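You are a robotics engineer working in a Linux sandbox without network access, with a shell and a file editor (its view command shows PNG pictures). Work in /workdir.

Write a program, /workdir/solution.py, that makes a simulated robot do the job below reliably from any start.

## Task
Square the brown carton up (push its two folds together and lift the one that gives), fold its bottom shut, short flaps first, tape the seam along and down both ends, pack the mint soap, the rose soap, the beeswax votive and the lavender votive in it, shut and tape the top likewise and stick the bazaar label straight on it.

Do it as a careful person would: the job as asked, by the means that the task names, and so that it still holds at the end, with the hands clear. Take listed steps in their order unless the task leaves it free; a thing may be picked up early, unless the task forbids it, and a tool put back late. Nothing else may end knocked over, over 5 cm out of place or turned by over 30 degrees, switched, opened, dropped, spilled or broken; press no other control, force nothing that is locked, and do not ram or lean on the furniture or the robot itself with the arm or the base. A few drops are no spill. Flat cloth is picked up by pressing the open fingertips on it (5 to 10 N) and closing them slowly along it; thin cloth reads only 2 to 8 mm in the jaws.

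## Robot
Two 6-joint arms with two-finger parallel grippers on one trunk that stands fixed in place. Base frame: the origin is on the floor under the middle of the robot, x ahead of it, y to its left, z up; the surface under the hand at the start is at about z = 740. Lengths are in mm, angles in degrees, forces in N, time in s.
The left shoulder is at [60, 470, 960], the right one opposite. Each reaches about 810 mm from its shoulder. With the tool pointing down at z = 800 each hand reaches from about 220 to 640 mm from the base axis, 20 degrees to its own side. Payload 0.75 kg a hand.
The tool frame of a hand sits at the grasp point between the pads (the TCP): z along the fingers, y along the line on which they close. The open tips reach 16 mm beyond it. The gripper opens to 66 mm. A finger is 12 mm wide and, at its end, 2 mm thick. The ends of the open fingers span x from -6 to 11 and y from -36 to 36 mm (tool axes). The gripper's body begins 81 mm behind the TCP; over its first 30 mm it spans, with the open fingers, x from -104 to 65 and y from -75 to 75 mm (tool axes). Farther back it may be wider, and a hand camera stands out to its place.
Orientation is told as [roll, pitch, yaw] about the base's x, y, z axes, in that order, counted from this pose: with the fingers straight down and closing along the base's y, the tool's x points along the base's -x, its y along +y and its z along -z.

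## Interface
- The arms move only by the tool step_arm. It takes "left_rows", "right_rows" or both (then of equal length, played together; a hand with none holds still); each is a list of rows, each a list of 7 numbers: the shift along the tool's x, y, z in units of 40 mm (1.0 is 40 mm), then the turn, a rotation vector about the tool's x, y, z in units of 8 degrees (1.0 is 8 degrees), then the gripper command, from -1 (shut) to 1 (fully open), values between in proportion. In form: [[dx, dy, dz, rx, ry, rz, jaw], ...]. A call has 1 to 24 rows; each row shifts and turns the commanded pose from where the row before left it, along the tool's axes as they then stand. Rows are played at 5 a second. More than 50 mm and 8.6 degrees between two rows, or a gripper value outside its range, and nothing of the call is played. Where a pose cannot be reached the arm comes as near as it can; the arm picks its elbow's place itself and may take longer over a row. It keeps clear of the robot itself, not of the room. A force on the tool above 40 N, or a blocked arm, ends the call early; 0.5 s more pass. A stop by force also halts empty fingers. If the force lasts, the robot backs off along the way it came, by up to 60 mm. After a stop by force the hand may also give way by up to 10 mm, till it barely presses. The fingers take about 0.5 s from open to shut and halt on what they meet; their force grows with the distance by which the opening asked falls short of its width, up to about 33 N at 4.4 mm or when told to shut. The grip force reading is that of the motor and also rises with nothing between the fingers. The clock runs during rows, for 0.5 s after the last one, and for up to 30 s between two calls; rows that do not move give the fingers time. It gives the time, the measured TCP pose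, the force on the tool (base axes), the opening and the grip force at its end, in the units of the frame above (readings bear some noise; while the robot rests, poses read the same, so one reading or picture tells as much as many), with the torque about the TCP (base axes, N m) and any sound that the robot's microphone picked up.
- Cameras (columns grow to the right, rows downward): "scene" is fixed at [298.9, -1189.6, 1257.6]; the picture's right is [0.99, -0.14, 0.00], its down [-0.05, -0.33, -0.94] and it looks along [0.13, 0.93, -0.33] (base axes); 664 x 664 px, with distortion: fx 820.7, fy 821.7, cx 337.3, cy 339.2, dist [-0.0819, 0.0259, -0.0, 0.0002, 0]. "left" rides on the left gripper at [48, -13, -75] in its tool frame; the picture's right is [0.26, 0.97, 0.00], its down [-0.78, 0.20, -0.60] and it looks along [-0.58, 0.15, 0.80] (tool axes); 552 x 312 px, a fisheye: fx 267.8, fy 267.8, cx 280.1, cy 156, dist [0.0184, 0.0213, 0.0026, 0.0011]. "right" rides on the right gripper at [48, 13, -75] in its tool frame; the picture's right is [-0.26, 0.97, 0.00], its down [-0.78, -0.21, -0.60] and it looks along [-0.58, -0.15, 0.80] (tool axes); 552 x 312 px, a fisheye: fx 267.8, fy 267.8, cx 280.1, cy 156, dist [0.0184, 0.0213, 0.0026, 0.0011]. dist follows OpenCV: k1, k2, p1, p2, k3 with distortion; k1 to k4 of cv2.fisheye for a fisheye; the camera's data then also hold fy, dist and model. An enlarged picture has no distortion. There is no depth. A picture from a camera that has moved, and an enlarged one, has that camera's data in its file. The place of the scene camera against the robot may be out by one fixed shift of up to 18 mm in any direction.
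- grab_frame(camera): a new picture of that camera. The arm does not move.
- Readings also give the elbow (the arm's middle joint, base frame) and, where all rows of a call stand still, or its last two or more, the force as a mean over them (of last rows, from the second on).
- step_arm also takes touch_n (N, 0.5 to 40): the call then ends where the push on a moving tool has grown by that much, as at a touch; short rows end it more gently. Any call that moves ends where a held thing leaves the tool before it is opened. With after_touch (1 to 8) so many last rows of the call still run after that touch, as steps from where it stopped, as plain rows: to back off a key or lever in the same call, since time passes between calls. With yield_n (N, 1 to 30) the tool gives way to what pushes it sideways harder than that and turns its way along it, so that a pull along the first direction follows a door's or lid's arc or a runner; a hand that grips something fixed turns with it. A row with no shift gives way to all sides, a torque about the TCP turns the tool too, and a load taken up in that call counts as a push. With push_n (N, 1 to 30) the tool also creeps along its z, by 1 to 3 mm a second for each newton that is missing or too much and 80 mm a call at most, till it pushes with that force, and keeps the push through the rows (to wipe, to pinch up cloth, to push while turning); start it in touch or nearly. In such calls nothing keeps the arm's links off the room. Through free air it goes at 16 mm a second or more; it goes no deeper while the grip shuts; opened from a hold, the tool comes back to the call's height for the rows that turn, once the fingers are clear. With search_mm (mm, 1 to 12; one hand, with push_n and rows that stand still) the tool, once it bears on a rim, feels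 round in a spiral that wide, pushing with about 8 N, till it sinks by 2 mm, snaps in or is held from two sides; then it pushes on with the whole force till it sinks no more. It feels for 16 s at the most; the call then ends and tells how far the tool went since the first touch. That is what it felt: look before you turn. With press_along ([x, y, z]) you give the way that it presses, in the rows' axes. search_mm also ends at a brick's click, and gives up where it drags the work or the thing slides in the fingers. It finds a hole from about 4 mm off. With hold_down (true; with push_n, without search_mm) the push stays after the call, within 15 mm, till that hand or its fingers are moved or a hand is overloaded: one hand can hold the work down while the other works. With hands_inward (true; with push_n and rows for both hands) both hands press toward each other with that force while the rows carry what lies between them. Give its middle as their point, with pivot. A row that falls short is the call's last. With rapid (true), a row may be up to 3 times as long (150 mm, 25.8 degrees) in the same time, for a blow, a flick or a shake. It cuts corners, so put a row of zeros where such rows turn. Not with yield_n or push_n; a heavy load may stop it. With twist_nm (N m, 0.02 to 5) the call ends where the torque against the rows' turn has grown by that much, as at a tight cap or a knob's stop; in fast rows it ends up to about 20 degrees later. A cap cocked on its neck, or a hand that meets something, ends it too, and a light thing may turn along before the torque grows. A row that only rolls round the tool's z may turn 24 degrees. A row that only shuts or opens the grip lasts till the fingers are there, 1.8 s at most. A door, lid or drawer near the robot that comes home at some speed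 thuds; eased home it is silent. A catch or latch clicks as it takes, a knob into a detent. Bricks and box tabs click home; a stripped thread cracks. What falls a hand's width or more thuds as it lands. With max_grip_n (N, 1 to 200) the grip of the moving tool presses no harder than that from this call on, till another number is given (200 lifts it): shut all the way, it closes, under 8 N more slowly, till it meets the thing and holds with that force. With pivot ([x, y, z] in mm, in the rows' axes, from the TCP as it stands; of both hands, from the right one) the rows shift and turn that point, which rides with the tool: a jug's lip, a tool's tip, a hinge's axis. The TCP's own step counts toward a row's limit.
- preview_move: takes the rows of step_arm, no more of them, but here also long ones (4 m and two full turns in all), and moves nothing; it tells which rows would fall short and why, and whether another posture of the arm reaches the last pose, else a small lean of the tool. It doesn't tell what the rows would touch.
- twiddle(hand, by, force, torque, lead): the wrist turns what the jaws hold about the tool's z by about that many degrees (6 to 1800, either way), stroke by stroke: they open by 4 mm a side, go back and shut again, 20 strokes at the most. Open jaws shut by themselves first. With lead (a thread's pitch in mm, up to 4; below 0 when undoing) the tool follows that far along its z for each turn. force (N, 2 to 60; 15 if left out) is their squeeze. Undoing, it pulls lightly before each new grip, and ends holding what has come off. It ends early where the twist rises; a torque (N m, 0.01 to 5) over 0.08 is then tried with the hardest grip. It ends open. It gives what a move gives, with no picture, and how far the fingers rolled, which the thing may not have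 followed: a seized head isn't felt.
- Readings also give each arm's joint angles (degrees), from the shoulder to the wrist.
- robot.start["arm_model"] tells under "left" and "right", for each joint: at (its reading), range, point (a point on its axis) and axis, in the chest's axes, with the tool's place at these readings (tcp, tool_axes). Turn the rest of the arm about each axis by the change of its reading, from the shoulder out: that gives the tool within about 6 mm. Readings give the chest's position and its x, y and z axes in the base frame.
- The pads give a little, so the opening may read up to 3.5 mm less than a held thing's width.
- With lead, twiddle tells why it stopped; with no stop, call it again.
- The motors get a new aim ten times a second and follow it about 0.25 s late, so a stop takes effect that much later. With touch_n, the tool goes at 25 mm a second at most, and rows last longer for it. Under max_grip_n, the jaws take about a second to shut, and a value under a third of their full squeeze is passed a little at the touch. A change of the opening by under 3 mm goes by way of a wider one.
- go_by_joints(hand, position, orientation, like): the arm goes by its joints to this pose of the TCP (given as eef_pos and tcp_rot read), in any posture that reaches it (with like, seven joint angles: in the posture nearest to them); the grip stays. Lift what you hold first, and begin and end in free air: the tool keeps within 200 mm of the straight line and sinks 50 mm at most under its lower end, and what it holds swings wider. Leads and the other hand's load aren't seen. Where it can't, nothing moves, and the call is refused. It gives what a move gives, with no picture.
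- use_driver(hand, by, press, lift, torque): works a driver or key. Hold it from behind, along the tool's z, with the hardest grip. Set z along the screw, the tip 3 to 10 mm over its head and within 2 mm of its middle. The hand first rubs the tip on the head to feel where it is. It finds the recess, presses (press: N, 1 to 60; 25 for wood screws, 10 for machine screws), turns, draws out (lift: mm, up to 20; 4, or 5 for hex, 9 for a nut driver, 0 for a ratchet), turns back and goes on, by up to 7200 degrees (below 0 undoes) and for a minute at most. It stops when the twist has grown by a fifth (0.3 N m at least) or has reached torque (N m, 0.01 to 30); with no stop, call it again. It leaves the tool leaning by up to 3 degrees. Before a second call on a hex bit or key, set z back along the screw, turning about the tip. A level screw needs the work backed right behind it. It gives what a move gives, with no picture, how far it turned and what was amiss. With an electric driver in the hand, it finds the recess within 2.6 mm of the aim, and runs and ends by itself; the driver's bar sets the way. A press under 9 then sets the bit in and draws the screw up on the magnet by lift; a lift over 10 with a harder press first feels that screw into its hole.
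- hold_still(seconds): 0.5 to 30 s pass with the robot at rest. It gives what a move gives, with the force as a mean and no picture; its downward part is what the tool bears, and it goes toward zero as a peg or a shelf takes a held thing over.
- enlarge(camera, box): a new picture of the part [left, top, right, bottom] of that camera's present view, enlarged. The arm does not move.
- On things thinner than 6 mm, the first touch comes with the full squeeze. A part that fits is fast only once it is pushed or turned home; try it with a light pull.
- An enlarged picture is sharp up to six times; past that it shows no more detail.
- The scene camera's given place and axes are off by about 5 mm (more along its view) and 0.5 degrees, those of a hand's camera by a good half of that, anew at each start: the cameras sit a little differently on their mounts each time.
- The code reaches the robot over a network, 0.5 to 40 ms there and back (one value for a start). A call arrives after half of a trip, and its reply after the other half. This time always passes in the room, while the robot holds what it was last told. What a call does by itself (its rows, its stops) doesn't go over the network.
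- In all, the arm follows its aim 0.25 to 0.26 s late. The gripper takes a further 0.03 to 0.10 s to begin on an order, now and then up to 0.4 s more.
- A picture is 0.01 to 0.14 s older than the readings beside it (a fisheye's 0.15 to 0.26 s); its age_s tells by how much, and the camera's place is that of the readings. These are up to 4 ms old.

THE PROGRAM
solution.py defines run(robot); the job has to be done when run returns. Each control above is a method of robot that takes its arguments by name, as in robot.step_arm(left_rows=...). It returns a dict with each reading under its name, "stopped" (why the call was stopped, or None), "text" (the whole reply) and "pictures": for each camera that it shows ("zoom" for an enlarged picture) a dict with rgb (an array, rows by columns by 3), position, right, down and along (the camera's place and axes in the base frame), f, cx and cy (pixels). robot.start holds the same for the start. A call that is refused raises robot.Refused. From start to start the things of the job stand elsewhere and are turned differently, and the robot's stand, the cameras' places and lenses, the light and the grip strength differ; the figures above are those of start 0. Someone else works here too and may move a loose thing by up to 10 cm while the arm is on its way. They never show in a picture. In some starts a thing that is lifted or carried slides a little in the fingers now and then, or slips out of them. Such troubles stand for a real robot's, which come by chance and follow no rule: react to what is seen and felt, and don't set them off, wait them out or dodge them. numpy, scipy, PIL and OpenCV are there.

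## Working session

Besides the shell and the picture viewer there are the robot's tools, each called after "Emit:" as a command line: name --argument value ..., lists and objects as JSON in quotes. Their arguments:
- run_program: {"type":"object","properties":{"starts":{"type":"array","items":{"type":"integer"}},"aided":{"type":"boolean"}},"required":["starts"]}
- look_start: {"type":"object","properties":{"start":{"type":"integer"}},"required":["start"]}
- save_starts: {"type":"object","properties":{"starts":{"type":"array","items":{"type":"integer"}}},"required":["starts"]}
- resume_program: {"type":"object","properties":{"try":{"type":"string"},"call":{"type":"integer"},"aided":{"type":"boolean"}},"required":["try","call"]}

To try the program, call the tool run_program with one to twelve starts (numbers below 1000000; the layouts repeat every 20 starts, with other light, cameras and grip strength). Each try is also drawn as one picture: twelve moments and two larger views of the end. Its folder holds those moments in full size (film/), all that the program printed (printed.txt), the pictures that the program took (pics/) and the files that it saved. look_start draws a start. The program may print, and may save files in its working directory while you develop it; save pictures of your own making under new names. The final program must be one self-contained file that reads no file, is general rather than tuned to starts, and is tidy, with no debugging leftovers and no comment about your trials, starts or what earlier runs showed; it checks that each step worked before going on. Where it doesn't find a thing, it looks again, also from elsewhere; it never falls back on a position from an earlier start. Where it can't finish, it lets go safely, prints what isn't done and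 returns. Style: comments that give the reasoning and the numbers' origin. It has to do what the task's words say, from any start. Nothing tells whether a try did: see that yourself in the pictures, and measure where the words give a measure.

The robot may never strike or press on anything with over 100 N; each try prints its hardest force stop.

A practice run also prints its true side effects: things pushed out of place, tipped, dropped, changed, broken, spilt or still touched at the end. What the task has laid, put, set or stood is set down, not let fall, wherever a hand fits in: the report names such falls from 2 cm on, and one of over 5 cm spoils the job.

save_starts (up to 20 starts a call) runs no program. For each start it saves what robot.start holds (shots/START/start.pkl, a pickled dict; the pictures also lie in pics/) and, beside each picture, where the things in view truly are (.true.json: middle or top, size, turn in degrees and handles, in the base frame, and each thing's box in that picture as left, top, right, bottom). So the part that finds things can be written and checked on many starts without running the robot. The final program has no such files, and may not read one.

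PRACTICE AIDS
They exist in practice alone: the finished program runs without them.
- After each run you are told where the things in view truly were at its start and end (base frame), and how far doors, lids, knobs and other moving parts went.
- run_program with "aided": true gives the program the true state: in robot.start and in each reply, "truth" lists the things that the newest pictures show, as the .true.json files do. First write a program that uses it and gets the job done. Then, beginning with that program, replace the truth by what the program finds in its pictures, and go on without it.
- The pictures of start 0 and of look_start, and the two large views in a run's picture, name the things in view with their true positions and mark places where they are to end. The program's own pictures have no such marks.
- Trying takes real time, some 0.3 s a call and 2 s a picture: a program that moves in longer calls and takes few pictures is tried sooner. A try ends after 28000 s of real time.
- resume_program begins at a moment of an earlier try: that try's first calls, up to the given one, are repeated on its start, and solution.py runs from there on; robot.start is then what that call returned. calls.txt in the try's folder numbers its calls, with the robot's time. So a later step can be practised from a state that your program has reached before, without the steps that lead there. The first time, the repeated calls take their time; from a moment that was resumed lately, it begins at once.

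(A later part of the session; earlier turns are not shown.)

```bash
cd /workdir && cat fin/04arm.py fin/05things.py
```

```text
# ---------------------------------------------------------------- driving the arms

# The joints' friction and give, from readings in free air and against the table.
DEAD_BAND = vec(0.14, 0.62, 0.4, 0.2, 0.22, 0.2)      # how far a joint trails its command
SAG = vec(0, -0.8, -0.42, 0, 0, 0)                    # what the arm's own weight adds to that
STIFF = vec(72, 330, 280, 40, 80, 20)                 # N m a radian
ROW_MM, ROW_DEG = 36.0, 6.2      # a row's limits (50 mm, 8.6 degrees), less room for the lead on friction
OPEN, SHUT = 66.0, 0.0
NO_LOAD = np.zeros((0, 4))      # a load is a list of balls in the tool's frame

# A wanted pose with the jaws' opening and the force to push with; what is left out stays as it was.
Row = namedtuple("Row", "p R jaw push q", defaults=(None,) * 5)
STAY = Row()
Plan = namedtuple("Plan", "hand way qs gap worth")


def tip_row(tip, R, jaw=None, push=None):
    return Row(tcp(tip, R), R, jaw, push)


class Errors(namedtuple("Errors", "joints shift camera tilt")):
    """How an arm truly differs from its readings: its joints' zeros, its shoulder's place and its camera's mount."""

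    @classmethod
    def of(cls, x):
        return cls(*np.split(x, [6, 9, 12]))

    def true_pose(self, hand, p, R, q):
        (p0, R0), (p1, R1) = tool_pose(hand, q), tool_pose(hand, q + self.joints)
        return p + p1 - p0 + self.shift, R1 @ R0.T @ R


class Arm:
    """One arm: where it truly is (at, axes), what is wanted (p, R, q), and the command sent to get that."""

    def __init__(self, hand, reply):
        self.hand, self.errors = hand, Errors.of(np.zeros(15))
        self.bias, self.trim, self.push, self.load = SAG, np.zeros(6), NIL, NO_LOAD
        self.jaw = min(OPEN, reply[hand + "_opening"])
        self.read(reply)
        self.restart(*self.neutral())

    def read(self, reply):
        h = self.hand
        self.reading = (vec(*reply[h + "_eef_pos"]),
                        Rotation.from_euler("xyz", reply[h + "_tcp_rot"], degrees=True).as_matrix() @ DOWN,
                        np.delete(vec(*reply[h + "_joint angles"]), 2))
        self.opening = reply[h + "_opening"]
        self.correct(self.errors)

    def correct(self, errors):
        self.errors = errors
        self.at, self.axes = errors.true_pose(self.hand, *self.reading)
        self.joints = self.reading[2] + errors.joints

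    @property
    def tip(self):
        return self.at + self.axes[:, 2] * 16

    @property
    def busy(self):
        return self.push.any() or len(self.load) > 0

    def pose(self, q):
        p, R = tool_pose(self.hand, q)
        return p + self.errors.shift, R

    def posture(self, p, R, like):
        return nearest_posture(self.hand, p - self.errors.shift, R, like)

    def command(self, q, lead=0.0):
        return tool_pose(self.hand, q - self.errors.joints + self.bias + self.trim + lead)

    def present(self):
        """The posture that puts the tool where it stands; near the wrist's dead point, the joints as read."""
        found = postures(self.hand, self.at - self.errors.shift, self.axes)
        return next((q for q in found if np.abs(q - self.joints).max() < 10), self.joints)

    def neutral(self):
        """The command that would hold the tool where it stands."""
        return self.command(self.present())

    def restart(self, p, R):
        """The command is known to be this pose; what is wanted is where the tool stands."""
        self.sent, self.push = (p, R), NIL
        self.p, self.R, self.q = self.at, self.axes, self.joints
        q = nearest_posture(self.hand, p, R, self.reading[2])
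        self.lead = np.zeros(6) if q is None else np.clip((q - self.reading[2] - self.bias - self.trim) / DEAD_BAND, -1, 1)

    def resync(self, share=1.0):
        """After a move through free air, the command must be about the one that leaves the tool here.

        The rows only tell changes, so what is known of the command drifts, by a degree in a thousand calls.
        """
        (p0, R0), (p, R) = self.sent, self.command(self.present(), self.lead * DEAD_BAND)
        self.sent = p0 + (p - p0) * share, R0 @ from_rotvec(rotvec(R0.T @ R) * share)
        if share == 1:
            self.p, self.R, self.q = self.at, self.axes, self.present()

    def balls(self, jaw=None):
        return np.vstack([hand_balls(self.hand, max(self.jaw, self.opening) if jaw is None else jaw), self.load])

    def filled(self, way):
        """The way from the wanted pose on, with nothing left out."""
        rows = [Row(self.p, self.R, self.jaw, self.push)]
        for row in way:
            rows.append(Row(*(old if new is None else new for old, new in zip(rows[-1], row))))
        return rows

    def glide(self, start, goal, jaw, speed):
        """Rows that turn all joints evenly to a posture, which also passes the wrist's dead point."""
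        marks = np.linspace(0, 1, 41)
        places, axes = self.pose(start + (goal - start) * marks[:, None])
        spins = np.array([norm(rotvec(a.T @ b)) for a, b in zip(axes, axes[1:])])
        cost = np.maximum(norm(np.diff(places, axis=0)) / min(ROW_MM, speed / 5), spins / ROW_DEG)
        total = np.r_[0, np.cumsum(np.maximum(cost, np.abs(goal - start).max() / 40 / 12) + 1e-6)]
        ts = np.interp(np.linspace(0, total[-1], math.ceil(total[-1]) + 1)[1:], total, marks)
        return [Row(*self.pose(q), jaw, NIL, q) for q in start + (goal - start) * ts[:, None]]

    def steps(self, rows):
        """Each wanted row with its posture, its lead on the friction and its command."""
        last, lead, steps = self.q, self.lead, []
        for row in rows:
            q = self.posture(row.p, row.R, last) if row.q is None else row.q
            if q is None or np.abs(q - last).max() > 45:
                raise Trouble(f"the {self.hand} arm cannot reach {np.round(row.p)} that way")
            lead = np.clip(lead + (q - last) / 0.12, -1, 1)
            # To push, each joint is told to go on by as much as it gives under that force.
            elbow, wrist, axes, _ = chain(self.hand, q)
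            levers = row.p - np.array([shoulder(self.hand)] * 2 + [elbow] + [wrist] * 3)
            give = np.degrees(np.cross(axes, levers) @ row.push / 1000 / STIFF)
            steps.append((row._replace(q=q), lead, self.command(q, lead * DEAD_BAND + give)))
            last = q
        return steps

    def encode(self, steps):
        """The steps as step_arm takes them, and the commands that they come to within its limits."""
        (p0, R0), rows, commands = self.sent, [], []
        for row, _, (p, R) in steps:
            shift, spin = R0.T @ (p - p0), rotvec(R0.T @ R)
            shift, spin = shift * 49.5 / max(norm(shift), 49.5), spin * 8.5 / max(norm(spin), 8.5)
            p0, R0 = p0 + R0 @ shift, R0 @ from_rotvec(spin)
            rows.append([float(a) for a in (*shift / 40, *spin / 8, np.clip(row.jaw / 33 - 1, -1, 1))])
            commands.append((p0, R0))
        return rows, commands

    def played(self, steps, commands, stop):
        (self.p, self.R, self.jaw, self.push, self.q), self.lead, _ = steps[-1]
        self.sent = commands[-1]
        if stop:      # the command is then the measured pose
            self.restart(*self.neutral())


class Body:
    """The robot's calls, with both arms' true poses kept in the base frame."""

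    def __init__(self, robot):
        self.robot, self.room, self.heard = robot, Room(), ""
        self.arms = {hand: Arm(hand, robot.start) for hand in SIDE}
        self.left, self.right = self.arms.values()

    def call(self, name, **arguments):
        try:
            reply = getattr(self.robot, name)(**arguments)
        except self.robot.Refused as refusal:
            raise Trouble(f"a call was refused: {refusal}") from refusal
        if "left_eef_pos" in reply:
            for arm in self.arms.values():
                arm.read(reply)
        self.heard += f"{reply.get('heard') or ''} "
        return reply

    def play(self, rows, may_stop=False, **options):
        """Plays wanted rows for one hand or both. A stop is Trouble, or else its reason is returned."""
        while any(rows.values()):
            steps = {hand: self.arms[hand].steps(some)[:24] for hand, some in rows.items()}
            coded = {hand: self.arms[hand].encode(some) for hand, some in steps.items()}
            stop = self.call("step_arm", **{hand + "_rows": coded[hand][0] for hand in rows}, **options)["stopped"]
            named = re.search(r"row (\d+)", stop or "")
            count = int(named.group(1)) if named else 24
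            for hand in rows:
                self.arms[hand].played(steps[hand][:count], coded[hand][1], stop)
            # A flap that springs from between the fingers also stops the call, which is no harm.
            if stop and ("left the tool" not in stop or any(len(self.arms[hand].load) for hand in rows)):
                if may_stop:
                    return stop
                raise Trouble(f"the {' and '.join(rows)} hand was stopped: {stop}")
            rows = {hand: some[count:] for hand, some in rows.items()}
        return None

    def together(self, ways, speed=60.0, **options):
        """Moves the hands along straight legs, leg by leg in step."""
        rows = {hand: [] for hand in ways}
        ways = [self.arms[hand].filled(way) for hand, way in ways.items()]
        for legs in zip(*(zip(way, way[1:]) for way in ways)):
            spins = [rotvec(a.R.T @ b.R) for a, b in legs]
            n = math.ceil(max(*(norm(b.p - a.p) / min(ROW_MM, speed / 5) for a, b in legs),
                              *(norm(spin) / ROW_DEG for spin in spins), 1) - 1e-6)
            for some, (a, b), spin in zip(rows.values(), legs, spins):
                some += [Row(a.p + (b.p - a.p) * t, a.R @ from_rotvec(spin * t), b.jaw, a.push + (b.push - a.push) * t)
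                         for t in np.arange(1, n + 1) / n]
        return self.play(rows, **options)

    def move(self, hand, *way, **options):
        return self.together({hand: way}, **options)

    def other(self, hand):
        """The balls round the other arm."""
        arm = self.left if hand == "right" else self.right
        points, radii = arm_balls(arm.hand, arm.q, arm.balls())
        return points[0], radii

    def choose(self, hand, options, jaw=SHUT, skip=(), enough=20.0, other=None):
        """Of several (way, merit), the one that the arm follows best and with most room; None if it reaches none."""
        best, balls = None, self.arms[hand].balls(jaw)
        for way, merit in sorted(options, key=lambda option: -option[1]):
            if best and merit + enough <= best.worth:
                break
            way = self.arms[hand].filled(way)[1:] if any(row.p is None or row.R is None for row in way) else way
            strain, qs = follow(hand, way)
            if qs is not None and not (best and merit + enough - 20 * strain <= best.worth):
                # The table's height is known well, so the hand may come 15 mm nearer to it than to other things.
                gap = min(gaps.min() + 15 * (name == "table")
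                          for name, gaps in self.room.gaps(hand, qs, balls, other, skip).items())
                # A millimetre of overlap weighs three times as much as one of spare room.
                worth = merit + min(gap, enough) + 2 * min(gap, 0) - 20 * strain - norm(qs[0] - self.arms[hand].q) / 100
                if not best or worth > best.worth:
                    best = Plan(hand, way, qs, gap, worth)
        return best

    def go(self, hand, row, like=None, speed=200.0):
        """Goes to a pose through free air, round what stands in the room."""
        arm = self.arms[hand]
        jaw, arm.trim = arm.jaw if row.jaw is None else row.jaw, np.zeros(6)
        if np.abs(arm.joints - arm.q).max() > 20:      # the wrist has gone the other way round its dead point
            arm.resync()
        goal = arm.posture(row.p, row.R, arm.q if like is None else like)
        for _ in range(3):
            balls = arm.balls(max(jaw, arm.opening))
            vias = goal is not None and self.room.route(hand, arm.q, goal, balls, self.other(hand))
            if not vias:
                raise Trouble(f"the {hand} arm finds no way to {np.round(row.p)}")
            rows = [each for a, b in zip([arm.q] + vias, vias) for each in arm.glide(a, b, jaw, speed)]
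            self.play({hand: rows + rows[-1:]})
            there = norm(arm.at - row.p) < 16 and np.abs(arm.joints - goal).max() < 5
            arm.resync(0.25 if there else 1)
            if there:
                return
        raise Trouble(f"the {hand} arm stays short of {np.round(row.p)}")

    def settle(self, *hands):
        """In free air: takes out what is left between the wanted pose and the true one."""
        for _ in range(3):
            arms = [arm for arm in map(self.arms.get, hands) if norm(arm.p - arm.at) > 1.5]
            if not arms:
                return
            for arm in arms:
                error = arm.q - arm.joints
                off = np.abs(error) > 0.14
                # Only a joint that was pulled the right way and fell short needs more, and only at this place.
                arm.trim = np.clip(arm.trim + np.where(off & (arm.lead * error > 0), error, 0), -1, 1)
                arm.lead = np.where(off, np.sign(error), arm.lead)
            self.together({arm.hand: [STAY] for arm in arms})

    def begin(self, plan, what):
        """Goes to the start of a planned way and returns that way."""
        if plan is None:
            raise Trouble(f"no way is found to {what}")
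        self.go(plan.hand, plan.way[0], plan.qs[0])
        self.settle(plan.hand)
        return plan.way

    def feel(self, hand, direction, reach, step=3.0, lag=3.0):
        """Steps along a direction and tells whether the hand was held up; it is left pressing by about lag mm.

        Friction makes the force reading jump by 10 N in free air, so a touch is told by the tool falling
        behind its command instead; and as a joint may stick for one step, it has to do so twice.
        """
        arm = self.arms[hand]
        behind = [(arm.p - arm.at) @ direction] * 3
        for _ in range(math.ceil(reach / step) + 2):
            if self.move(hand, Row(arm.p + direction * step), may_stop=True):
                return True
            behind.append((arm.p - arm.at) @ direction)
            excess = behind[-1] - np.median(behind[-5:-2])
            if excess > max(lag, 1.3 * step) and min(np.diff(behind[-3:])) > 0.5 * step:
                self.move(hand, Row(arm.p - direction * (excess - lag)))
                return True
        return False

    def look(self, hand):
        arm = self.arms[hand]
        view = View(self.call("grab_frame", camera=hand)["pictures"][hand], hand, *arm.reading).corrected(arm.errors)
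        for each in self.arms.values():
            points, radii = arm_balls(each.hand, each.joints, hand_balls(each.hand, each.opening))
            view.hide(points[0], radii)
        return view


# ---------------------------------------------------------------- the things, as measured in pictures

LONG, WIDE, FLAP, BOARD = 220.0, 150.0, 75.0, 3.4      # the carton's inside, its flaps' length, its board
HINGES = 47.3, 50.7      # from the middle of a wall to the creases of a short and of a long flap


class Carton:
    """The carton as a tube with x along its long walls and z toward the end that is being worked.

    Sides 0 and 2 face +x and -x and have the short flaps. skew is the angle between the walls;
    folds are the angles of that end's flaps, inward from straight, and then those of the far end's.
    """

    def __init__(self, p, R, skew=90.0, folds=(0,) * 8):
        self.p, self.R, self.skew, self.folds = p, R, skew, vec(*folds)

    @classmethod
    def lying(cls, x, y, yaw, skew):
        """On a long wall, whose left crease is at x, y, with the bottom flaps toward the robot."""
        u = heading(yaw)
        middle = vec(x, y, TABLE_Z + BOARD) + u * LONG / 2 + (u * cosd(skew) + Z * sind(skew)) * WIDE / 2
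        return cls(middle, np.column_stack([u, Z, np.cross(u, Z)]), skew)

    @classmethod
    def standing(cls, x, y, yaw, skew, *folds):
        """On the edges of its far flaps while those are open, else on its shut bottom."""
        rise = BOARD / 2 if folds[5] > 45 else FLAP * cosd(folds[5])
        return cls(vec(x, y, TABLE_Z + rise + HINGES[1]), turn(Z, yaw), skew, folds)

    @property
    def yaw(self):
        return azimuth(self.R[:, 0])

    @property
    def stands(self):
        return self.R[2, 2] > 0.9

    def out(self, k):
        return self.R @ heading(90 * k + (0 if k % 2 else self.skew - 90))

    def wall(self, k):
        to_wall = heading(self.skew) * WIDE if k % 2 else X * LONG
        return self.p + self.R @ to_wall / 2 * (1 if k < 2 else -1) + self.out(k) * BOARD / 2

    def hinge(self, k):
        return self.wall(k) + self.R[:, 2] * HINGES[k % 2]

    def by_hinge(self, k, inward, up, along=0.0):
        """A point by a standing carton's crease; along is counterclockwise, seen from above."""
        return self.hinge(k) - self.out(k) * inward + Z * up + np.cross(Z, self.out(k)) * along

    def on_flap(self, k, fold, r, along=0.0):
        return self.by_hinge(k, r * sind(fold), r * cosd(fold), along)

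    @property
    def top(self):
        """The middle of the seam, once the flaps are shut."""
        return self.p + Z * (HINGES[1] + BOARD / 2)

    def sides(self):
        """Each side's wall, its flap at the worked end and its far flap."""
        sides = []
        for k in range(4):
            R = np.column_stack([self.out(k), np.cross(self.R[:, 2], self.out(k)), self.R[:, 2]])
            width = LONG if k % 2 else WIDE
            sides.append([Box(self.wall(k), R, vec(BOARD / 2, width / 2 + 1, HINGES[k % 2]))])
            for end, fold in ((1, self.folds[k]), (-1, self.folds[k + 4])):
                axes = R @ turn(Y, -end * fold)
                middle = self.wall(k) + (R[:, 2] * HINGES[k % 2] + axes[:, 2] * FLAP / 2) * end
                sides[-1].append(Box(middle, axes, vec(BOARD, width - 3, FLAP) / 2))
        return sides

    def boxes(self):
        return [box for side in self.sides() for box in side]


# A loose thing: its coloured parts, the boxes that it fills, and the turn after which it looks the same.
Kind = namedtuple("Kind", "parts solid period")


def soap(colour):
    """70 long, 46 wide and 26 high, with a paper band round its middle."""
    ends = [block((0, y, 753), 0, (44, 20, 25)) for y in (-24.5, 24.5)]
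    return Kind([(colour, ends, [block((0, 0, 753), 0, (47, 28, 27))])], [block((0, 0, 753), 0, (46, 70, 26))], 180)


def votive(colour):
    """48 across and 36 high, with a paper band below its top 10."""
    top, band = block((0, 0, 771), 0, (48, 48, 10), True), block((0, 0, 753), 0, (48, 48, 25), True)
    return Kind([(colour, [top], [band])], [block((0, 0, 758), 0, (48, 48, 36), True)], 0)


def tape_gun():
    """On its side; x runs along the handle to the roller."""
    handle, roll = block((-90.7, -17.3, 769), 0, (125.5, 22, 34)), block((36, 9, 768), 0, (107, 107, 50), True)
    nose = block((105, -35, 769), 0, (97, 55, 58))
    return Kind([("red", [handle], [roll, block((-15, -17, 760), 0, (30, 40, 50))]), ("tape", [roll], [handle, nose])],
                [handle, block((36, 9, 769), 0, (110, 110, 58), True), nose], 360)


def feeder():
    """x runs along the label, which stands out over the feeder's near edge."""
    label, case = block((0, 0, 815), 0, (114, 76, 0.6)), block((26, 0, 777), 0, (118, 120, 74))
    return Kind([("white", [label], []), ("black", [case], [label])], [label, case], 360)


FLAT = Carton.lying(-185, 0, 0, 2.0).boxes()      # the folded board keeps its walls 2 degrees apart
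GOODS = {"beeswax votive": votive("yellow"), "lavender votive": votive("violet"),
         "mint soap": soap("green"), "rose soap": soap("pink")}
KINDS = {"flat carton": Kind([("card", FLAT, [])], FLAT, 180), "tape gun": tape_gun(), "label": feeder(), **GOODS}


def at_place(boxes, place):
    """Boxes given about the origin, moved to a place: x, y, yaw and, unless it is on the table, a rise."""
    return moved(boxes, level(place, sum(place[3:])), turn(Z, place[2]))


def seen_parts(views, places, names, walls=()):
    """The named things' coloured parts in each view, with whatever may hide them, as fit takes them."""
    solids = {name: at_place(KINDS[name].solid, place) for name, place in places.items() if name != "flat carton"}
    parts = [(colour, at_place(boxes, places[name]), at_place(screens, places[name]) + list(walls)
              + [box for other in solids if other != name for box in solids[other]])
             for name in names for colour, boxes, screens in KINDS[name].parts]
    return [(view, *part) for view in views for part in parts]


def seek(views, name, near=None):
    """(score, place) of a thing by the maps of the table; yaws are told as they lie ahead of the robot."""
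    kind = KINDS[name]
    first = -180 if name == "flat carton" else -90      # the carton's x points to the robot's right
    score, *place = search(views, kind.parts, range(first, first + max(kind.period, 1), 10), near)
    return score, vec(*place)


# How far an arm's joints, shoulder, camera and camera tilt may well be off.
ERROR_SPREAD = [1.5, 0.7, 0.7, 3, 2, 3] + [4] * 3 + [2.5] * 3 + [0.4] * 3


def calibrate(views, places, errors, reaches):
    """Both arms' errors and the things' places, such that all views agree."""
    def unpack(x):
        return (dict(zip(places, x[30:].reshape(-1, 3))),
                dict(zip(SIDE, map(Errors.of, x[:30].reshape(2, -1)))))

    def model(x):
        places, errors = unpack(x)
        return seen_parts([view.corrected(errors[view.hand]) for view in views], places, places)

    found = fit(model, np.r_[np.zeros(30), *places.values()], ERROR_SPREAD * 2 + [25, 25, 12] * len(places), reaches,
                np.r_[*errors["left"], *errors["right"], *places.values()])
    return *unpack(found.x), found.share


def table_edges(views):
    """The x of the table's near edge and the y of its left one: where its grey sets in most steeply."""
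    match, seen = chart(views, "table", TABLE_Z)
    xs, ys = CELLS[:, 0, 0], CELLS[0, :, 1]
    rise = cv2.blur(np.diff(match, axis=0) * seen[1:] * seen[:-1], (1, 3))[:, np.abs(ys + 220) < 350].mean(1)
    fall = cv2.blur(-np.diff(match, axis=1) * seen[:, 1:] * seen[:, :-1], (3, 1))[np.abs(xs - 500) < 150].mean(0)
    return xs[np.argmax(rise * (xs[1:] < 400))] + CELL / 2, ys[np.argmax(fall * (ys[1:] > 50))] + CELL / 2
```

```bash
cd /workdir && cat fin/06find.py fin/09flaps.py
```

```text
# ---------------------------------------------------------------- finding things

# Looks at the table as (x, y, azimuth, lean, roll). Each arm's set turns every joint widely, to show its error.
SURVEY = {"left": [(470, 60, -100, 75, 180), (440, -100, -60, 30, 90), (470, 60, -80, 45, -90),
                   (450, -300, -80, 45, -90), (470, 60, 0, 60, 180), (470, 60, 60, 30, 90)],
          "right": [(450, -300, 60, 75, 180), (450, -300, 120, 15, 0), (470, 60, 140, 45, 90),
                    (440, -100, 80, 45, 90), (450, -300, 0, 45, 180), (450, -300, -100, 30, -90)]}
PARK = {"left": Row(vec(320, 240, 1090), aim(-70, 22)), "right": Row(vec(310, -450, 1050), aim(40, 8))}
# Where to look for a thing that is not where it was.
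SWEEP = [("left", 420, 100), ("right", 450, -200), ("right", 520, -500), ("left", 580, 100), ("right", 600, -150)]


def camera_axis(hand):
    return vec(-0.58, 0.15 * SIDE[hand], 0.8)


def looking(hand, target, R, distance):
    """The pose in which a hand's camera has the target in the middle of its picture."""
    return Row(target - R @ (vec(48, -13 * SIDE[hand], -75) + camera_axis(hand) * distance), R, OPEN)


def sound(found):
    """Whether a fit may be trusted: a right one has 55 to 100 % of its outline on edges, a wrong one under 35."""
    return found.share > 0.45 and found.count >= 12


class Finder(Body):
    """Knows where the loose things and the carton are, and keeps the room up to date with them."""

    def __init__(self, robot):
        super().__init__(robot)
        self.places, self.carton, self.edges = {}, None, None
        # The leaflet stands beyond the things, 700 or more ahead, and leans back by over 20 degrees.
        self.room["leaflet"] = moved([block((200, 0, 200), 0, (400, 600, 500))], vec(695, 0, TABLE_Z), turn(Y, 20))

    @property
    def spot(self):
        """Where both hands reach all round the carton, and far enough on the table to press on it."""
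        return vec(max(400, self.edges[0] + 85), -195, 0)

    def parked(self, hand):
        return norm(self.arms[hand].p - PARK[hand].p) < 1

    def park(self, *hands):
        for hand in hands:
            if not self.parked(hand) and not self.arms[hand].busy:
                self.go(hand, PARK[hand])
                if self.arms[hand].jaw < OPEN:      # shut fingers fill half of the camera's picture
                    self.move(hand, Row(jaw=OPEN))

    def note(self, name, place):
        self.places[name] = place
        self.room[name] = at_place(KINDS[name].solid, place)

    def forget(self, name):
        del self.places[name], self.room[name]

    def note_carton(self, carton):
        self.carton = carton
        for k, (wall, flap, far_flap) in enumerate(carton.sides()):
            self.room[f"carton wall {k}"], self.room[f"carton flap {k}"] = [wall, far_flap], [flap]

    def survey(self):
        """Looks over the table from many postures, which finds the things and the arms' errors together."""
        self.room["unknown"] = [block((600, 0, 780), 0, (800, 1400, 80))]
        views = [self.look(hand) for hand in SIDE]
        self.park(*SIDE)
        for hand, looks in SURVEY.items():
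            views.append(self.look(hand))
            for x, y, *way in looks:
                self.go(hand, looking(hand, vec(x, y, TABLE_Z), aim(*way), 350))
                views.append(self.look(hand))
            self.park(hand)
        errors = {hand: arm.errors for hand, arm in self.arms.items()}
        # The big and the brightly coloured things show even in the blurred maps of the raw readings.
        for names, reaches in ((["flat carton", *GOODS], (36, 24, 16, 10)), (KINDS, (10, 6, 4, 3))):
            places, errors, share = calibrate(views, {name: seek(views, name)[1] for name in names}, errors, reaches)
            views = [view.corrected(errors[view.hand]) for view in views]
        if share < 0.6:
            raise Trouble("the pictures of the table do not agree with each other")
        for hand, arm in self.arms.items():
            arm.correct(errors[hand])
            arm.restart(*arm.sent)
        self.edges = table_edges(views)
        for name, place in places.items():
            self.note(name, place)
        for name in places:
            self.find(name, views)
        del self.room["unknown"]

    def look_at(self, hand, target, distance=330.0, toward=None, slant=0.0):
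        """A new view of a point, about slant from straight down and, if given, toward an azimuth."""
        options = []
        for az, lean, roll in product(range(-180, 180, 20), (0, 20, 40, 60), (0, 90, -90, 180)):
            R = aim(az, lean, roll)
            sight = R @ camera_axis(hand)
            wanted = aim(azimuth(sight) if toward is None else toward, slant)[:, 2]
            options.append(([looking(hand, target, R, distance)], -norm(sight - wanted) * 40))
        plan = self.choose(hand, options, OPEN, enough=30, other=self.other(hand))
        if plan is None:
            raise Trouble(f"the {hand} hand cannot look at {np.round(target)}")
        self.go(hand, plan.way[0], plan.qs[0])
        return self.look(hand)

    def refit(self, name, views):
        """Seeks a thing in these views: where it was, then near there, then anywhere."""
        walls = self.carton.boxes() if self.carton else []
        was = self.places[name]
        for near in (False, was, None):
            guess = was if near is False else seek(views, name, near)[1]
            found = fit(lambda x: seen_parts(views, {**self.places, name: x}, [name], walls), guess, (20, 20, 15),
                        (16, 10, 6, 4, 3))
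            if sound(found) and max(found.doubt[:2]) < 3:
                self.note(name, found.x)
                return True
        return False

    def find(self, name, views=()):
        """Finds a thing anew, in those views if it shows there, else by looking about. Tells how far it has moved."""
        was = self.places[name]
        if not (views and self.refit(name, views)):
            for hand, x, y in [("left" if was[1] > 0 else "right", *was[:2])] + SWEEP:
                hand = "right" if self.left.busy else hand
                self.park(*set(SIDE) - {hand})
                if self.refit(name, [self.look_at(hand, vec(x, y, TABLE_Z))]):
                    break
            else:
                raise Trouble(f"the {name} is not to be seen")
        change = self.places[name] - was
        return norm(change[:2]) + abs(wrap(change[2], KINDS[name].period or 1))

    def fit_carton(self, views, make, guesses, spread):
        """The best fit of make(*numbers) to the views from the guesses, and from places round the first if need be."""
        screens = [box for name in self.places for box in self.room[name]]

        def model(x):
            boxes = make(*x).boxes()
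            return [(view, colour, boxes, screens) for view in views for colour in ("card", "shade")]

        def fitted(guess):
            # The outer outline pulls the place in from afar; the inner edges are too many for that.
            rough = fit(lambda x: model(x)[::2], guess, np.r_[spread[:3], vec(*spread[3:]) / 2], (36, 24, 16)).x
            return fit(model, np.r_[rough[:3], guess[3:]], spread, (16, 12, 8, 6, 4, 3), rough)

        found = [fitted(guess) for guess in guesses]
        for distance, az in product((45, 90), range(0, 360, 60)):
            if max(each.share for each in found) < 0.68:
                found.append(fitted(np.r_[guesses[0][:2] + heading(az)[:2] * distance, guesses[0][2:]]))
        best = max(found, key=lambda each: each.share).x
        found += [fitted(np.r_[best[:3], guess[3:]]) for guess, each in zip(guesses, found) if norm(each.x[:3] - best[:3]) > 4]
        # A flap seen edge on fits the outlines at a wrong fold too; the faces' brightness tells the two apart.
        centre = make(*best).top
        return max(found, key=lambda each: each.share - 3.5 * sum(mottle(view, make(*each.x).boxes(), centre) for view in views))

    def see_tube(self, make, guesses, spread, looks):
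        """Takes one look after another till the carton fits; tells whether it does.

        A look is (hand, toward, slant), or just (hand,) for one from where that hand is.
        """
        views = [self.look("left")] if self.parked("left") else []
        for hand, *way in looks:
            views.append(self.look_at(hand, self.carton.p + Z * 40, 340, *way) if way else self.look(hand))
            found = self.fit_carton(views[-2:], make, guesses, spread)
            if found.share > 0.68 and found.count > 60 and max(found.doubt[:2]) < 2:
                self.note_carton(make(*found.x))
                return True
        return False

    def see_carton(self, *changes, looks=(("right", 40, 25), ("right", 80, 45), ("right", 0, 35))):
        """Finds the standing carton anew. Each change, as {side: fold}, is one way that its flaps may stand now."""
        c = self.carton
        guesses = [np.r_[c.p[:2], c.yaw % 360, c.skew, [change.get(k, c.folds[k]) for k in range(8)]] for change in changes or [{}]]
        sway = 0.1 if c.folds[5] > 45 else 5      # it sways on its long far flaps while they are open
        if not self.see_tube(Carton.standing, guesses, (20, 20, 8, 5, 15, 15, 15, 15, 0.1, sway, 0.1, sway), looks):
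            raise Trouble("the carton is not seen standing")
        return self.carton


# ---------------------------------------------------------------- folding the flaps

# A fingertip's path as (inward, up) from the crease of a flap that is half over, with a lean that clears the crease.
PRESSING = [(62, 50, 74), (62, 34, 66), (60, 18, 58), (58, 4, 52)]
# Two fingertips press the bent long flaps down along their arcs: (above the seam, opening, force).
SHUTTING = [(100, OPEN, 0), (52, OPEN, 0), (32, OPEN, 6), (18, 52, 13), (6, 42, 20), (2, 40, 26)]
END_LOOKS = ("right", SEAM, 55), ("right", 90, 40), ("right", 40, 30)


def gathering(c, k, along, R, inward):
    """A fingertip's way to push a long flap that leans outward in by so much, and back; that takes under 3 N."""
    outside = 52 * sind(c.folds[k]) / cosd(c.folds[k])
    marks = (outside - 35, 100, 0), (outside - 30, 52, 0), (outside - 4, 52, 0), (inward, 50, 3), (inward, 50, 3), (-25, 55, 0), (-35, 105, 0)
    return [tip_row(c.by_hinge(k, far, up, along), R, SHUT, -c.out(k) * force) for far, up, force in marks]


def pointing(az, direction, roll):
    """Tool axes that are rolled about the level line at az, and then swung to point along direction."""
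    axis = np.cross(heading(az), direction)
    return from_rotvec(axis / max(norm(axis), 1e-9) * math.degrees(math.asin(min(1, norm(axis))))) @ aim(az, 90, roll)


def clamping(hand, swing, centre, yaw, roll, lean, gap=0.0, force=10.0):
    """A shut fingertip on the middle of an end wall, pressing toward the other hand; unless level, it is swung aside."""
    az = yaw + 180 * (hand == "left")
    R = pointing(az, aim(az - swing * (lean < 90), lean)[:, 2], roll)
    return tip_row(centre - heading(az) * (LONG / 2 + BOARD + gap), R, SHUT, heading(az) * force)


class Folder(Opener):
    """Folds the flaps of the standing carton, and shifts it or turns it over."""

    def edge_plan(self, hand, k, last):
        """A finger's way to lie nearly level on a flap's top edge and push it to the fold last; an inward one goes on down.

        The hand comes at a slant if its reach asks for that.
        """
        c, options = self.carton, []
        first, ahead = min(c.folds[k], 40), -c.out(k) * np.sign(last)
        force = 10 if k % 2 else 7      # what buckles a flap that wide, and half as much again
        # The finger's lower edge has to slope against the drag, which friction alone does not manage.
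        slopes = (16, 9, 2) if last > 0 else (12, 9)
        for along, yaw, slope, roll in product((0, -15, 15), range(-60, 61, 10), slopes, (0, 180)):
            def mark(tip, lean, push=0):
                return tip_row(tip, aim(azimuth(ahead) + yaw, lean, roll), SHUT, -Z * push)

            def on_edge(fold, lift, push=0):
                # The finger's lower edge begins 6 below its tip, and lies level at a lean of 72.
                beyond = np.interp(fold, (first, max(first, 15) + 0.1, 41), (16, 22, 10)) if last > 0 else 18
                tip = (c.on_flap(k, fold, FLAP, along) + turn(Z, yaw) @ ahead * beyond / cosd(yaw)
                       + Z * (6 + beyond * sind(slope) + lift))
                return mark(tip, 72 + slope * cosd(yaw), push)
            way = [on_edge(first, 35), on_edge(first, 9)]
            way += [on_edge(fold, 0, force) for fold in np.linspace(first, last, int(abs(last - first) / 10) + 2)]
            if last > 0:
                aside = along + 10 * np.tan(math.radians(yaw))
                down = [(c.by_hinge(k, inward, up, aside), lean) for inward, up, lean in PRESSING]
                way += [mark(*each, force + more) for each, more in zip(down, (0, 0, 2, 4))]
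                way += [way[-1], *(mark(*each) for each in down[-2::-1]), mark(down[0][0] + Z * 55, down[0][1])]
            else:
                way += [way[-1], *(on_edge(last * share, 0) for share in (0.8, 0.6)), on_edge(last * 0.6, 65)]
            options.append((way, -abs(along) / 10 - abs(yaw) / 5 - abs(slope - slopes[0]) * (2 if first < -8 else 0.5)))
        return self.choose(hand, options, SHUT, (f"carton flap {k}",), 10)

    def bend(self, hand, k, last=40):
        """Bends a flap by its top edge; it springs half way back.

        Pushed from the side, the light carton would slide or shear; pressed from above, the table holds it.
        """
        arm, plan = self.arms[hand], self.edge_plan(hand, k, last)
        if plan is None or plan.worth < -18 or norm((self.carton.p - self.spot)[:2]) > 60:
            self.carry(False)
            plan = self.edge_plan(hand, k, last)
        self.park(*set(SIDE) - {hand})
        way = self.begin(plan, "bend a flap")
        self.move(hand, way[1])
        self.settle(hand)
        off = arm.at[2] - way[2].p[2] if self.feel(hand, -Z, 18, step=2, lag=2) else 0.0
        # The height that was felt holds for as long as the finger lies on the edge.
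        rows = [row._replace(p=row.p + Z * off * (row.R @ Z @ way[0].R @ Z > 0.9999)) for row in way[2:]]
        if self.move(hand, *rows, speed=35, may_stop=True):
            self.move(hand, Row(arm.p + Z * 40), way[-1])
        self.park("left")

    def crease_short(self, k):
        """Squeezes a bent short flap against its own wall. It springs back by 45 %, and so comes to lie level."""
        c, options = self.carton, []
        az, first, r = azimuth(c.out(k)), c.folds[k], 43
        marks = [(r * sind(first) - 3, 80, OPEN), (r * sind(first) - 3, r * cosd(first) + 12, OPEN)]
        marks += [(r * sind(fold), r * cosd(fold) + 2, OPEN) for fold in np.linspace(first, 110, 5)]
        marks += [(33, -28, 45), (21, -37, 26), (9, -40, 10)]      # the inner fingertip, and the opening
        for roll, side, along in product((90, -90), (0, -10, 10), (0, -12, 12)):
            R = aim(az, 0, roll) @ turn(Y, side)
            options.append(([tip_row(c.by_hinge(k, inward - jaw / 2, up, along), R, jaw) for inward, up, jaw in marks],
                            -abs(side) / 10 - abs(along) / 10))
        way = self.begin(self.choose("right", options, OPEN, (f"carton flap {k}", "carton wall")), "crease a short flap")
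        self.move("right", *way[1:], STAY, STAY, speed=70)
        self.move("right", *way[-2:-6:-1], Row(way[0].p + Z * 5), speed=70)

    def fold_short_flaps(self):
        for k in (0, 2):
            for _ in range(6):
                fold = self.carton.folds[k]
                if fold > 84:      # any higher, and the long flaps jam on it
                    break
                if fold < 38:      # any steeper, and the fingertip would push the carton along the table
                    if k and self.carton.yaw % 360 > SEAM + 6:      # the right wrist could not follow
                        self.centre()
                    self.bend("right" if k else "left", k)
                    self.see_carton({k: 45}, {k: 20}, {})
                else:
                    self.crease_short(k)
                    self.see_carton({k: 92}, {k: 68}, {k: 150}, {k: 92, 2 - k: 92}, {})
            if self.carton.folds[k] <= 84:
                raise Trouble("a short flap does not stay down")

    def gather(self):
        """Both hands push the spread long flaps upright against each other."""
        for inward in (16, 26, 34):
            c, pairs = self.carton, []
            if min(c.folds[[1, 3]]) > -9:
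                return
            self.park(*SIDE)
            for along in (20, 40):
                options = [(gathering(c, 1, -along, aim(c.yaw - 90 + yaw, lean, roll), inward), -abs(yaw) / 5 - abs(lean - 60) / 2)
                           for yaw, lean, roll in product((0, -15, 15, 30), (52, 60, 68), (0, 180))]
                right = self.choose("right", options, SHUT, ("carton",))
                options = [(gathering(c, 3, along, aim(c.yaw + 90 + yaw, lean, roll), inward), -yaw / 3 - abs(lean - 60) / 2 - along / 10)
                           for yaw, lean, roll in product(range(25, 70, 10), (52, 60, 68), (0, 180))]
                left = self.choose("left", options, SHUT, ("carton",))
                pairs += [(left, right)] * bool(left and right)
            self.in_step(pairs, "push the long flaps upright")
            self.park("left")
            self.see_carton({1: 5, 3: 5}, {1: 15, 3: -15}, {1: -15, 3: 15})

    def bend_long_flaps(self):
        """Bends both long flaps till they stay so far over that two fingertips can press them down together."""
        self.gather()
        for k, hand in ((3, "left"), (1, "right")):
            for _ in range(3):
                if self.carton.folds[k] < 40:
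                    self.bend(hand, k)
                    self.see_carton({k: 46}, {k: 20}, {})

    def in_step(self, pairs, what):
        """Plays the best pair of the two hands' plans."""
        plans = max(pairs, key=lambda pair: pair[0].worth + pair[1].worth, default=[None])
        self.together({hand: self.begin(plan, what)[1:] for hand, plan in zip(SIDE, plans)}, speed=35)

    def shut_long_flaps(self):
        """Shuts both long flaps; the left hand stays to hold them down, with a fingertip on either side of the seam."""
        for _ in range(3):
            self.bend_long_flaps()
            if min(self.carton.folds[[1, 3]]) > 33:
                self.centre()
                c = self.carton
                options = [([tip_row(c.top + c.out(0) * 50 + Z * up, aim(c.yaw + 180 - yaw, lean, roll), jaw, -Z * force)
                             for up, jaw, force in SHUTTING], -abs(yaw - 10) / 3 - abs(lean - 55) / 3 + roll / 90)
                           for yaw, lean, roll in product((0, 10, 20), (45, 55, 65), (0, 180))]
                way = self.begin(self.choose("left", options, OPEN, ("carton",), other=self.other("left")), "shut the long flaps")
                self.move("left", *way[1:], STAY, speed=30)
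                if min(self.see_carton({1: 90, 3: 90}, {1: 90, 3: 55}, {1: 55, 3: 90}, looks=END_LOOKS).folds[[1, 3]]) > 78:
                    return
                self.let_up("left")
                self.park("left")
                self.see_carton({1: 46, 3: 46})
        raise Trouble("the long flaps could not be shut")

    def let_up(self, *hands):
        for hand in hands:
            if self.arms[hand].push.any():
                self.move(hand, Row(push=NIL), Row(self.arms[hand].p + Z * 70), speed=80)

    def clamp_plans(self, ways, what):
        """Both hands' plans, the best pair of those that ways(hand, sense, swing, roll) gives for either sense."""
        # The right wrist cannot point along the seam, and the left one has to keep off the robot's stand.
        swings = {"left": (0, 15, 30), "right": (33,)}
        pairs = [[self.choose(hand, [(ways(hand, sense, swing, roll), -swing / 2)
                                     for swing, roll in product(swings[hand], range(-180, 180, 30))], SHUT, ("carton",), 30)
                  for hand in SIDE] for sense in (1, -1)]
        pairs = [pair for pair in pairs if all(pair)]
        if not pairs:
            raise Trouble(f"no way is found to {what}")
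        self.park(*SIDE)
        return {plan.hand: self.begin(plan, what) for plan in max(pairs, key=lambda pair: min(plan.worth for plan in pair))}

    def carry(self, over):
        """Takes the carton between two fingertips and slides it to the spot; with over, turns it over on the way."""
        c = self.carton
        grasp = level(c.p, c.p[2] - 34 if over else c.p[2] + 5)      # by its centre of mass
        goal = level(self.spot, TABLE_Z + c.top[2] - grasp[2] + 1 if over else grasp[2])

        def way(hand, sense, swing, roll):
            lean, end = 72 if hand == "left" else 60, roll + 180 * sense * SIDE[hand] * over
            marks = [(grasp + Z * 60, c.yaw, roll, lean, 35, 0), (grasp, c.yaw, roll, lean, 25, 0),
                     (grasp, c.yaw, roll, lean, 0, 0), (grasp, c.yaw, roll, lean, 0, 10 if over else 6)]
            if over:      # in the air, the tips point at each other and roll as one
                marks += [(grasp + Z * 50, c.yaw, roll, lean)] + [(vec(415, -170, 945), 95, each, 90) for each in np.linspace(roll, end, 7)]
                marks += [(goal + Z * 50, SEAM, end, lean)]
            marks += [(goal, SEAM, end, lean, 0, 10 if over else 6), (goal, SEAM, end, lean, 0, 0),
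                      (goal, SEAM, end, lean, 25, 0), (goal + Z * 80, SEAM, end, lean, 35, 0)]
            return [clamping(hand, swing, *mark) for mark in marks]

        ways = self.clamp_plans(way, "turn the carton over" if over else "shift the carton")
        self.together({hand: each[1:] for hand, each in ways.items()})
        folds = np.roll(c.folds, 4) if over else c.folds
        self.note_carton(Carton.standing(*goal[:2], SEAM, 180 - c.skew if over else c.skew, *folds))
        self.park("left")
        self.see_carton(*[{}, dict(enumerate(c.folds))][:1 + over])

    def centre(self):
        """Brings the carton back to where the gun reaches both of its ends."""
        for _ in range(4):
            off = self.carton.p - self.spot
            if abs(off[0]) < 16 and abs(off[1]) < 22 and abs(wrap(self.carton.yaw - SEAM)) < 6:
                return
            self.carry(False)
        raise Trouble("the carton could not be brought to its spot")
```

```bash
cd /workdir && cat all.py dev.py sum.sh; ls runs/087_start0 runs/087_start0/film; cat /tmp/a5.py /tmp/c6.py /tmp/c7.py
```

```text
@guarded
def run(b):
    steps=b.steps(); first=getattr(b,'done',0)
    for i,(what,step) in list(enumerate(steps))[first:]:
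        def logged():
            try: step()
            except Trouble as e: log(f'[{b.n}] trouble in',what,':',e); raise
        b.stage=what
        if b.t>2700: raise KeyboardInterrupt('time')
        try: b.attempt(logged)
        except (Trouble,KeyboardInterrupt) as e:
            if not (7<=i<=10 or i==12): raise
            log(f'[{b.n}] SKIP',what,e); b.snap('skip',b.carton.p+Z*20,250); b.let_go()
        b.done=i+1; b.__dict__.pop('gun_fit',None)
        if i in (3,6,11,12): b.tell(what)
        if 7<=i<=10:
            t=b.truth.get(what[9:],{}); c=b.carton; log(f'[{b.n}] t={b.t:.0f}',what,(vec(*t.get('centre',NIL))-c.p)@c.R,'yaw',round(wrap(t.get('yaw',0)-c.yaw)),'tilt',t.get('tilt'))
        if i in (4,10,12,14): b.snap(what[-6:].replace(' ',''),b.carton.p+Z*20,200)
        b.save(str(i))
    log(f'[{b.n}] t={b.t:.0f} DONE')
traced('lay_strip',lambda s,a,r:r)
traced('press_wall',lambda s,a,r:r)
traced('see_packed',lambda s,a,r:r)
traced('see_label',lambda s,a,r:(r,s.carton.yaw,s.carton.top,{k:v for k,v in s.truth.get('bazaar label',{}).items() if k in('centre','yaw','tilt')}))
for _n in ('bend','crease_short','carry','push_open','lay_strip','peel_label','take','pull_apart'):
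    def _w(name):
        f=getattr(Dev,name)
        def g(s,*a,**k):
            s.count=getattr(s,'count',{}); key=(s.stage,name,a[:2] if name=='bend' else a[:1] if name=='take' else 0); s.count[key]=s.count.get(key,0)+1
            if s.count[key]>dict(carry=5,lay_strip=2,crease_short=5,take=5).get(name,3): raise KeyboardInterrupt(name)
            log(f'  [{s.n}]',name,*[x for x in a if isinstance(x,(str,int,bool))]); return f(s,*a,**k)
        setattr(Dev,name,g)
    _w(_n)
_roll=Dev.roll
def _r(s,*m,**k):
    h=len(s.heard); w=_roll(s,*m,**k); s.tr=getattr(s,'tr',[])+[(s.n,m[-1],w.round(),s.right.opening,s.heard[h:].strip())]; pickle.dump(s.tr,open('tape.pkl','wb')); return w
Dev.roll=_r


import pickle, base64, time, zlib
np.set_printoptions(suppress=True, linewidth=200, precision=1)
LOG = open('log.txt', 'w'); REC = open('rec.pkl', 'wb'); VIEWS = open('views.pkl', 'wb')
def log(*a): print(*a, file=LOG, flush=True)
Base = [c for c in list(globals().values()) if isinstance(c, type) and issubclass(c, Body)][-1]
class Dev(Base):
    def __init__(s, robot):
        s.n = 0; s.truth = {}; s.fresh = set(); s.stage = ''; s.t = 0
        for t in robot.start.get('truth') or []: s.truth[t['name']] = t
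        super().__init__(robot)
    def call(s, name, **k):
        s.n += 1
        r = super().call(name, **k); s.t = r.get('t', s.t)
        pickle.dump((s.n, name, k, {a: x for a, x in r.items() if a not in ('pictures', 'arm_model', 'text')}), REC); REC.flush()
        if r.get('pictures'): s.fresh = set(t['name'] for t in r.get('truth') or [])
        for t in r.get('truth') or []: s.truth[t['name']] = t
        if set((r.get('heard') or 'rip').split(', ')) - {'rip'}: log(f'  [{s.n}] heard', r['heard'])
        if r.get('stopped'): log(f'  [{s.n}] STOP', r['stopped'][:80])
        if name == 'grab_frame' and k['camera'] != 'scene':
            h = k['camera']
            pickle.dump(dict(n=s.n, stage=s.stage, hand=h, pic=r['pictures'][h], truth=copy.deepcopy(s.truth), fresh=s.fresh,
                             arms={a.hand: (a.reading, a.opening, np.concatenate(a.errors)) for a in s.arms.values()}), VIEWS); VIEWS.flush()
        return r
    def fit_carton(s, *a):
        f = super().fit_carton(*a); log(f'   [{s.n}] see', f.x.round()[:8], round(f.share, 2), f.count); return f
    def begin(s, plan, what):
        if plan and (plan.gap < 3 or plan.worth < -16 or what.startswith('set')):
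            z = plan.way[0].R[:, 2]; log(f'   [{s.n}] {plan.hand} {what}: gap {plan.gap:.0f} worth {plan.worth:.0f} az {azimuth(z):.0f} lean {np.degrees(np.arccos(-z[2])):.0f}')
        return super().begin(plan, what)
    def save(s, tag):
        """checkpoint for resume"""
        d = {k: v for k, v in s.__dict__.items() if k not in ('robot', 'arms', 'left', 'right', 'room', 'views')}
        plain = lambda v: ('Carton', v.__dict__) if isinstance(v, Carton) else ('Box', tuple(v)) if isinstance(v, Box) else ('Errors', tuple(v)) if isinstance(v, Errors) else ('Row', tuple(v)) if isinstance(v, Row) else ('', v)
        state = ({k: plain(v) for k, v in d.items()}, {n: [plain(x) for x in bs] for n, bs in s.room.items()}, {h: {k: plain(v) for k, v in a.__dict__.items()} for h, a in s.arms.items()})
        open(f'ck_{s.n}_{tag}.txt', 'w').write(base64.b64encode(zlib.compress(pickle.dumps(state))).decode())
    def load(s, text):
        def full(kind, v):
            if kind == 'Carton': c = Carton.__new__(Carton); c.__dict__.update(v); return c
            return globals()[kind](*v) if kind else v
        d, room, arms = pickle.loads(zlib.decompress(base64.b64decode(text)))
        s.__dict__.update({k: full(*v) for k, v in d.items()}); s.room.clear(); s.room.update({n: [full(*x) for x in bs] for n, bs in room.items()})
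        for h, a in s.arms.items(): a.__dict__.update({k: full(*v) for k, v in arms[h].items()}); a.read(s.robot.start)
    def snap(s, name, centre, half=230):
        if not hasattr(s, 'scene'): s.scene = {k: v for k, v in s.call('grab_frame', camera='scene')['pictures']['scene'].items() if k != 'rgb'}
        c = s.scene; d = centre - vec(*c['position']); d = vec(d @ c['right'], d @ c['down'], d @ c['along']); px = d[:2] / d[2] * c['f'] + vec(c['cx'], c['cy'])
        r = min(c['f'] * half / norm(d), 331); px = np.clip(px, r, 663 - r)
        im = s.call('enlarge', camera='scene', box=[int(a) for a in (*(px - r), *(px + r))])['pictures']['zoom']['rgb']
        cv2.imwrite(f's{s.n:03d}_{name}.jpg', np.asarray(im)[..., ::-1])
    def tell(s, tag=''):
        T = s.truth; g = lambda n, k='now': T.get('brown carton ' + n, {}).get(k, np.nan)
        log(f'[{s.n}] t={s.t:.0f} {tag} | inside', np.array(g('inside', 'centre')), g('inside', 'yaw'), 'tilt', g('inside', 'tilt'), 'walls', [g(n + ' wall') for n in ('left', 'right', 'back')],
            'bottom', [g(n + ' bottom flap') for n in ('left', 'right', 'front', 'back')], 'top', [g(n + ' top flap') for n in ('left', 'right', 'front', 'back')])
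def guarded(f):
    def run(robot):
        b = Dev(robot)
        if STATE: b.load(STATE)
        try: f(b)
        except Trouble as e: log(f'[{b.n}] TROUBLE', b.stage, e); b.snap('trouble', vec(420, -200, 820), 380)
        except KeyboardInterrupt as e: log(f'[{b.n}] CAP',b.stage,e); b.snap('cap', vec(420, -200, 820), 300)
        except Exception: import traceback; log(traceback.format_exc()[-900:])
    return run
def guninfo(b, tag=''):
    t = b.truth['red tape gun']; a = b.right; p, R = b.gun; f = getattr(b, 'gun_fit', None)
    log(f'[{b.n}] gun', tag, 'fresh', 'red tape gun' in b.fresh, 'true in tool', a.axes.T @ (vec(*t['centre']) - a.at), 'fit', p, f and (f.x, round(f.share, 2), f.count), 'o', a.opening)
    log('     ', {k: v for k, v in t.items() if k not in ('name', 'box')})
def traced(name,fmt):
    f=getattr(Dev,name)
    def g(s,*a,**k):
        h=len(s.heard); r=f(s,*a,**k); log(f'    [{s.n}]',name,fmt(s,a,r),s.heard[h:].count('rip') if name!='lay_strip' else ''); return r
    setattr(Dev,name,g)
def unfolded(b,v):
    c=b.carton; s,u=np.meshgrid(np.arange(-200,200,.5),np.arange(-60,60,.5))
    P=c.top+np.clip(s,-113.4,113.4)[...,None]*c.R[:,0]+u[...,None]*c.R[:,1]-Z*np.maximum(np.abs(s)-113.4,0)[...,None]
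    px=v.pixels(P).astype(np.float32); im=cv2.remap(v.rgb[...,::-1],px[...,0],px[...,1],cv2.INTER_CUBIC)
    for x in range(-180,201,20): cv2.putText(im,str(x),((x+200)*2-10,10),0,.3,(0,0,0))
    return im
#!/bin/bash
# sum.sh run starts... : condensed logs
r=$1; shift
for s in "$@"; do echo "== $s"; grep -v ' see \[' runs/${r}_start$s/log.txt | grep -v "bend a flap: gap\|heard\|press_wall\|left set the\|see_packed True\|reach the left fold\|lay_strip$" | sed 's/| inside.*top \[/[/; s/^ *//; s/  */ /g; s/np.float64//g; s/crease_short /cr/; s/bend left /bL/; s/bend right /bR/;s/ votive//;s/ soap//; s/carry False/C/; s/carry True/FLIP/; s/right set the .* down://; s/see_label (*\([-0-9.]\{3,4\}\|None\).*/label \1/; s/lean [0-9]*$//; s/t=\([0-9]*\) [a-z '"'"']*/t\1 /; s/^\[[0-9]*\] \(bL\|bR\|cr\|C$\|gap\|push_open\|label\)/\1/; s/push_open/P/' | cut -c1-130 | awk '{printf "%s; ", $0} END{print ""}' ; done
runs/087_start0:
calls.txt
ck_104_2.txt
ck_1076_12.txt
ck_1105_13.txt
ck_1114_14.txt
ck_1115_15.txt
ck_212_3.txt
ck_390_4.txt
ck_406_5.txt
ck_43_0.txt
ck_458_6.txt
ck_510_7.txt
ck_563_8.txt
ck_611_9.txt
ck_667_10.txt
ck_748_11.txt
ck_91_1.txt
film
film.png
log.txt
pics
printed.txt
rec.pkl
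s1053_skip.jpg
s1076_hetop.jpg
s1114_ldown.jpg
s390_bottom.jpg
s667_votive.jpg
solution.py
tape.pkl
views.pkl

runs/087_start0/film:
00_0s.png
01_61s.png
02_131s.png
03_216s.png
04_352s.png
05_501s.png
06_796s.png
07_1038s.png
08_1278s.png
09_1580s.png
10_1856s.png
11_2242s.png
import pickle,sys,numpy as np
tr=pickle.load(open(f'/workdir/runs/{sys.argv[1]}/tape.pkl','rb'))
a,b=(int(x) for x in sys.argv[2:4]) if len(sys.argv)>2 else (0,9999)
out=[]
for n,m,w,o,h in tr:
    if a<=n<=b: out.append(f"{n} {','.join(f'{x:g}' for x in m)} > {','.join(str(int(x)) for x in w)} o{o:.1f} {h}")
print(' | '.join(out))
import sys; sys.path.insert(0,'/workdir')
from flib import *
def unfold(c,v,k=1.6):
    s,u=np.meshgrid(np.arange(-235,235,1/k),np.arange(-45,45,1/k))
    P=c.top+np.clip(s,-113.4,113.4)[...,None]*c.R[:,0]+u[...,None]*c.R[:,1]-Z*np.maximum(np.abs(s)-113.4,0)[...,None]
    px=v.pixels(P).astype(np.float32); im=cv2.remap(v.rgb[...,::-1],px[...,0],px[...,1],cv2.INTER_CUBIC)
    for x in range(-213,214,20): cv2.putText(im,str(abs(x)-113) if abs(x)>=113 else '',(int((x+235)*k)-6,10),0,.3,(255,0,0))
    cv2.putText(im,f"{v.info['n']} {v.hand}",(300,12),0,.4,(0,0,255))
    return im
import re
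def seen(run):
    return [(int(m[1]),vec(*map(float,m[2].split()))) for m in re.finditer(r'\[(\d+)\] see \[(.*?)\]',open(f'/workdir/runs/{run}/log.txt').read())]
if __name__=='__main__':
  ims=[]
  for a in sys.argv[1:]:
    run,lo,hi=a.split(':'); V=load_views(run); S=[(n,x) for n,x in seen(run) if int(lo)<=n<=int(hi)]
    n,x=S[0]; up=V[[v.info['n'] for v in V].index(n)].info['stage'].endswith('top')
    v=[v for v in V if v.info['n']==n][0]; c=Carton.standing(*x,*[90*up]*4); ims.append(unfold(c,v)[:,:400]); print(run,n,x)
  grid(ims,3)
import sys; sys.path.insert(0,'/tmp'); from c6 import *
ims=[]
for a in sys.argv[1:]:
    run,lo,hi,tag=a.split(':'); V=load_views(run); S=[(n,x) for n,x in seen(run) if int(lo)<=n<=int(hi)]
    n,x=S[0]; v=[v for v in V if v.info['n']<=n and v.hand=='left'][-1]; up=v.info['stage'].endswith('top')
    c=Carton.standing(*x,*[90*up]*4); im=unfold(c,v)[:,-300:].copy(); cv2.putText(im,run[9:]+' '+tag,(3,138),0,.5,(0,0,255)); ims.append(im)
grid(ims,4)
```

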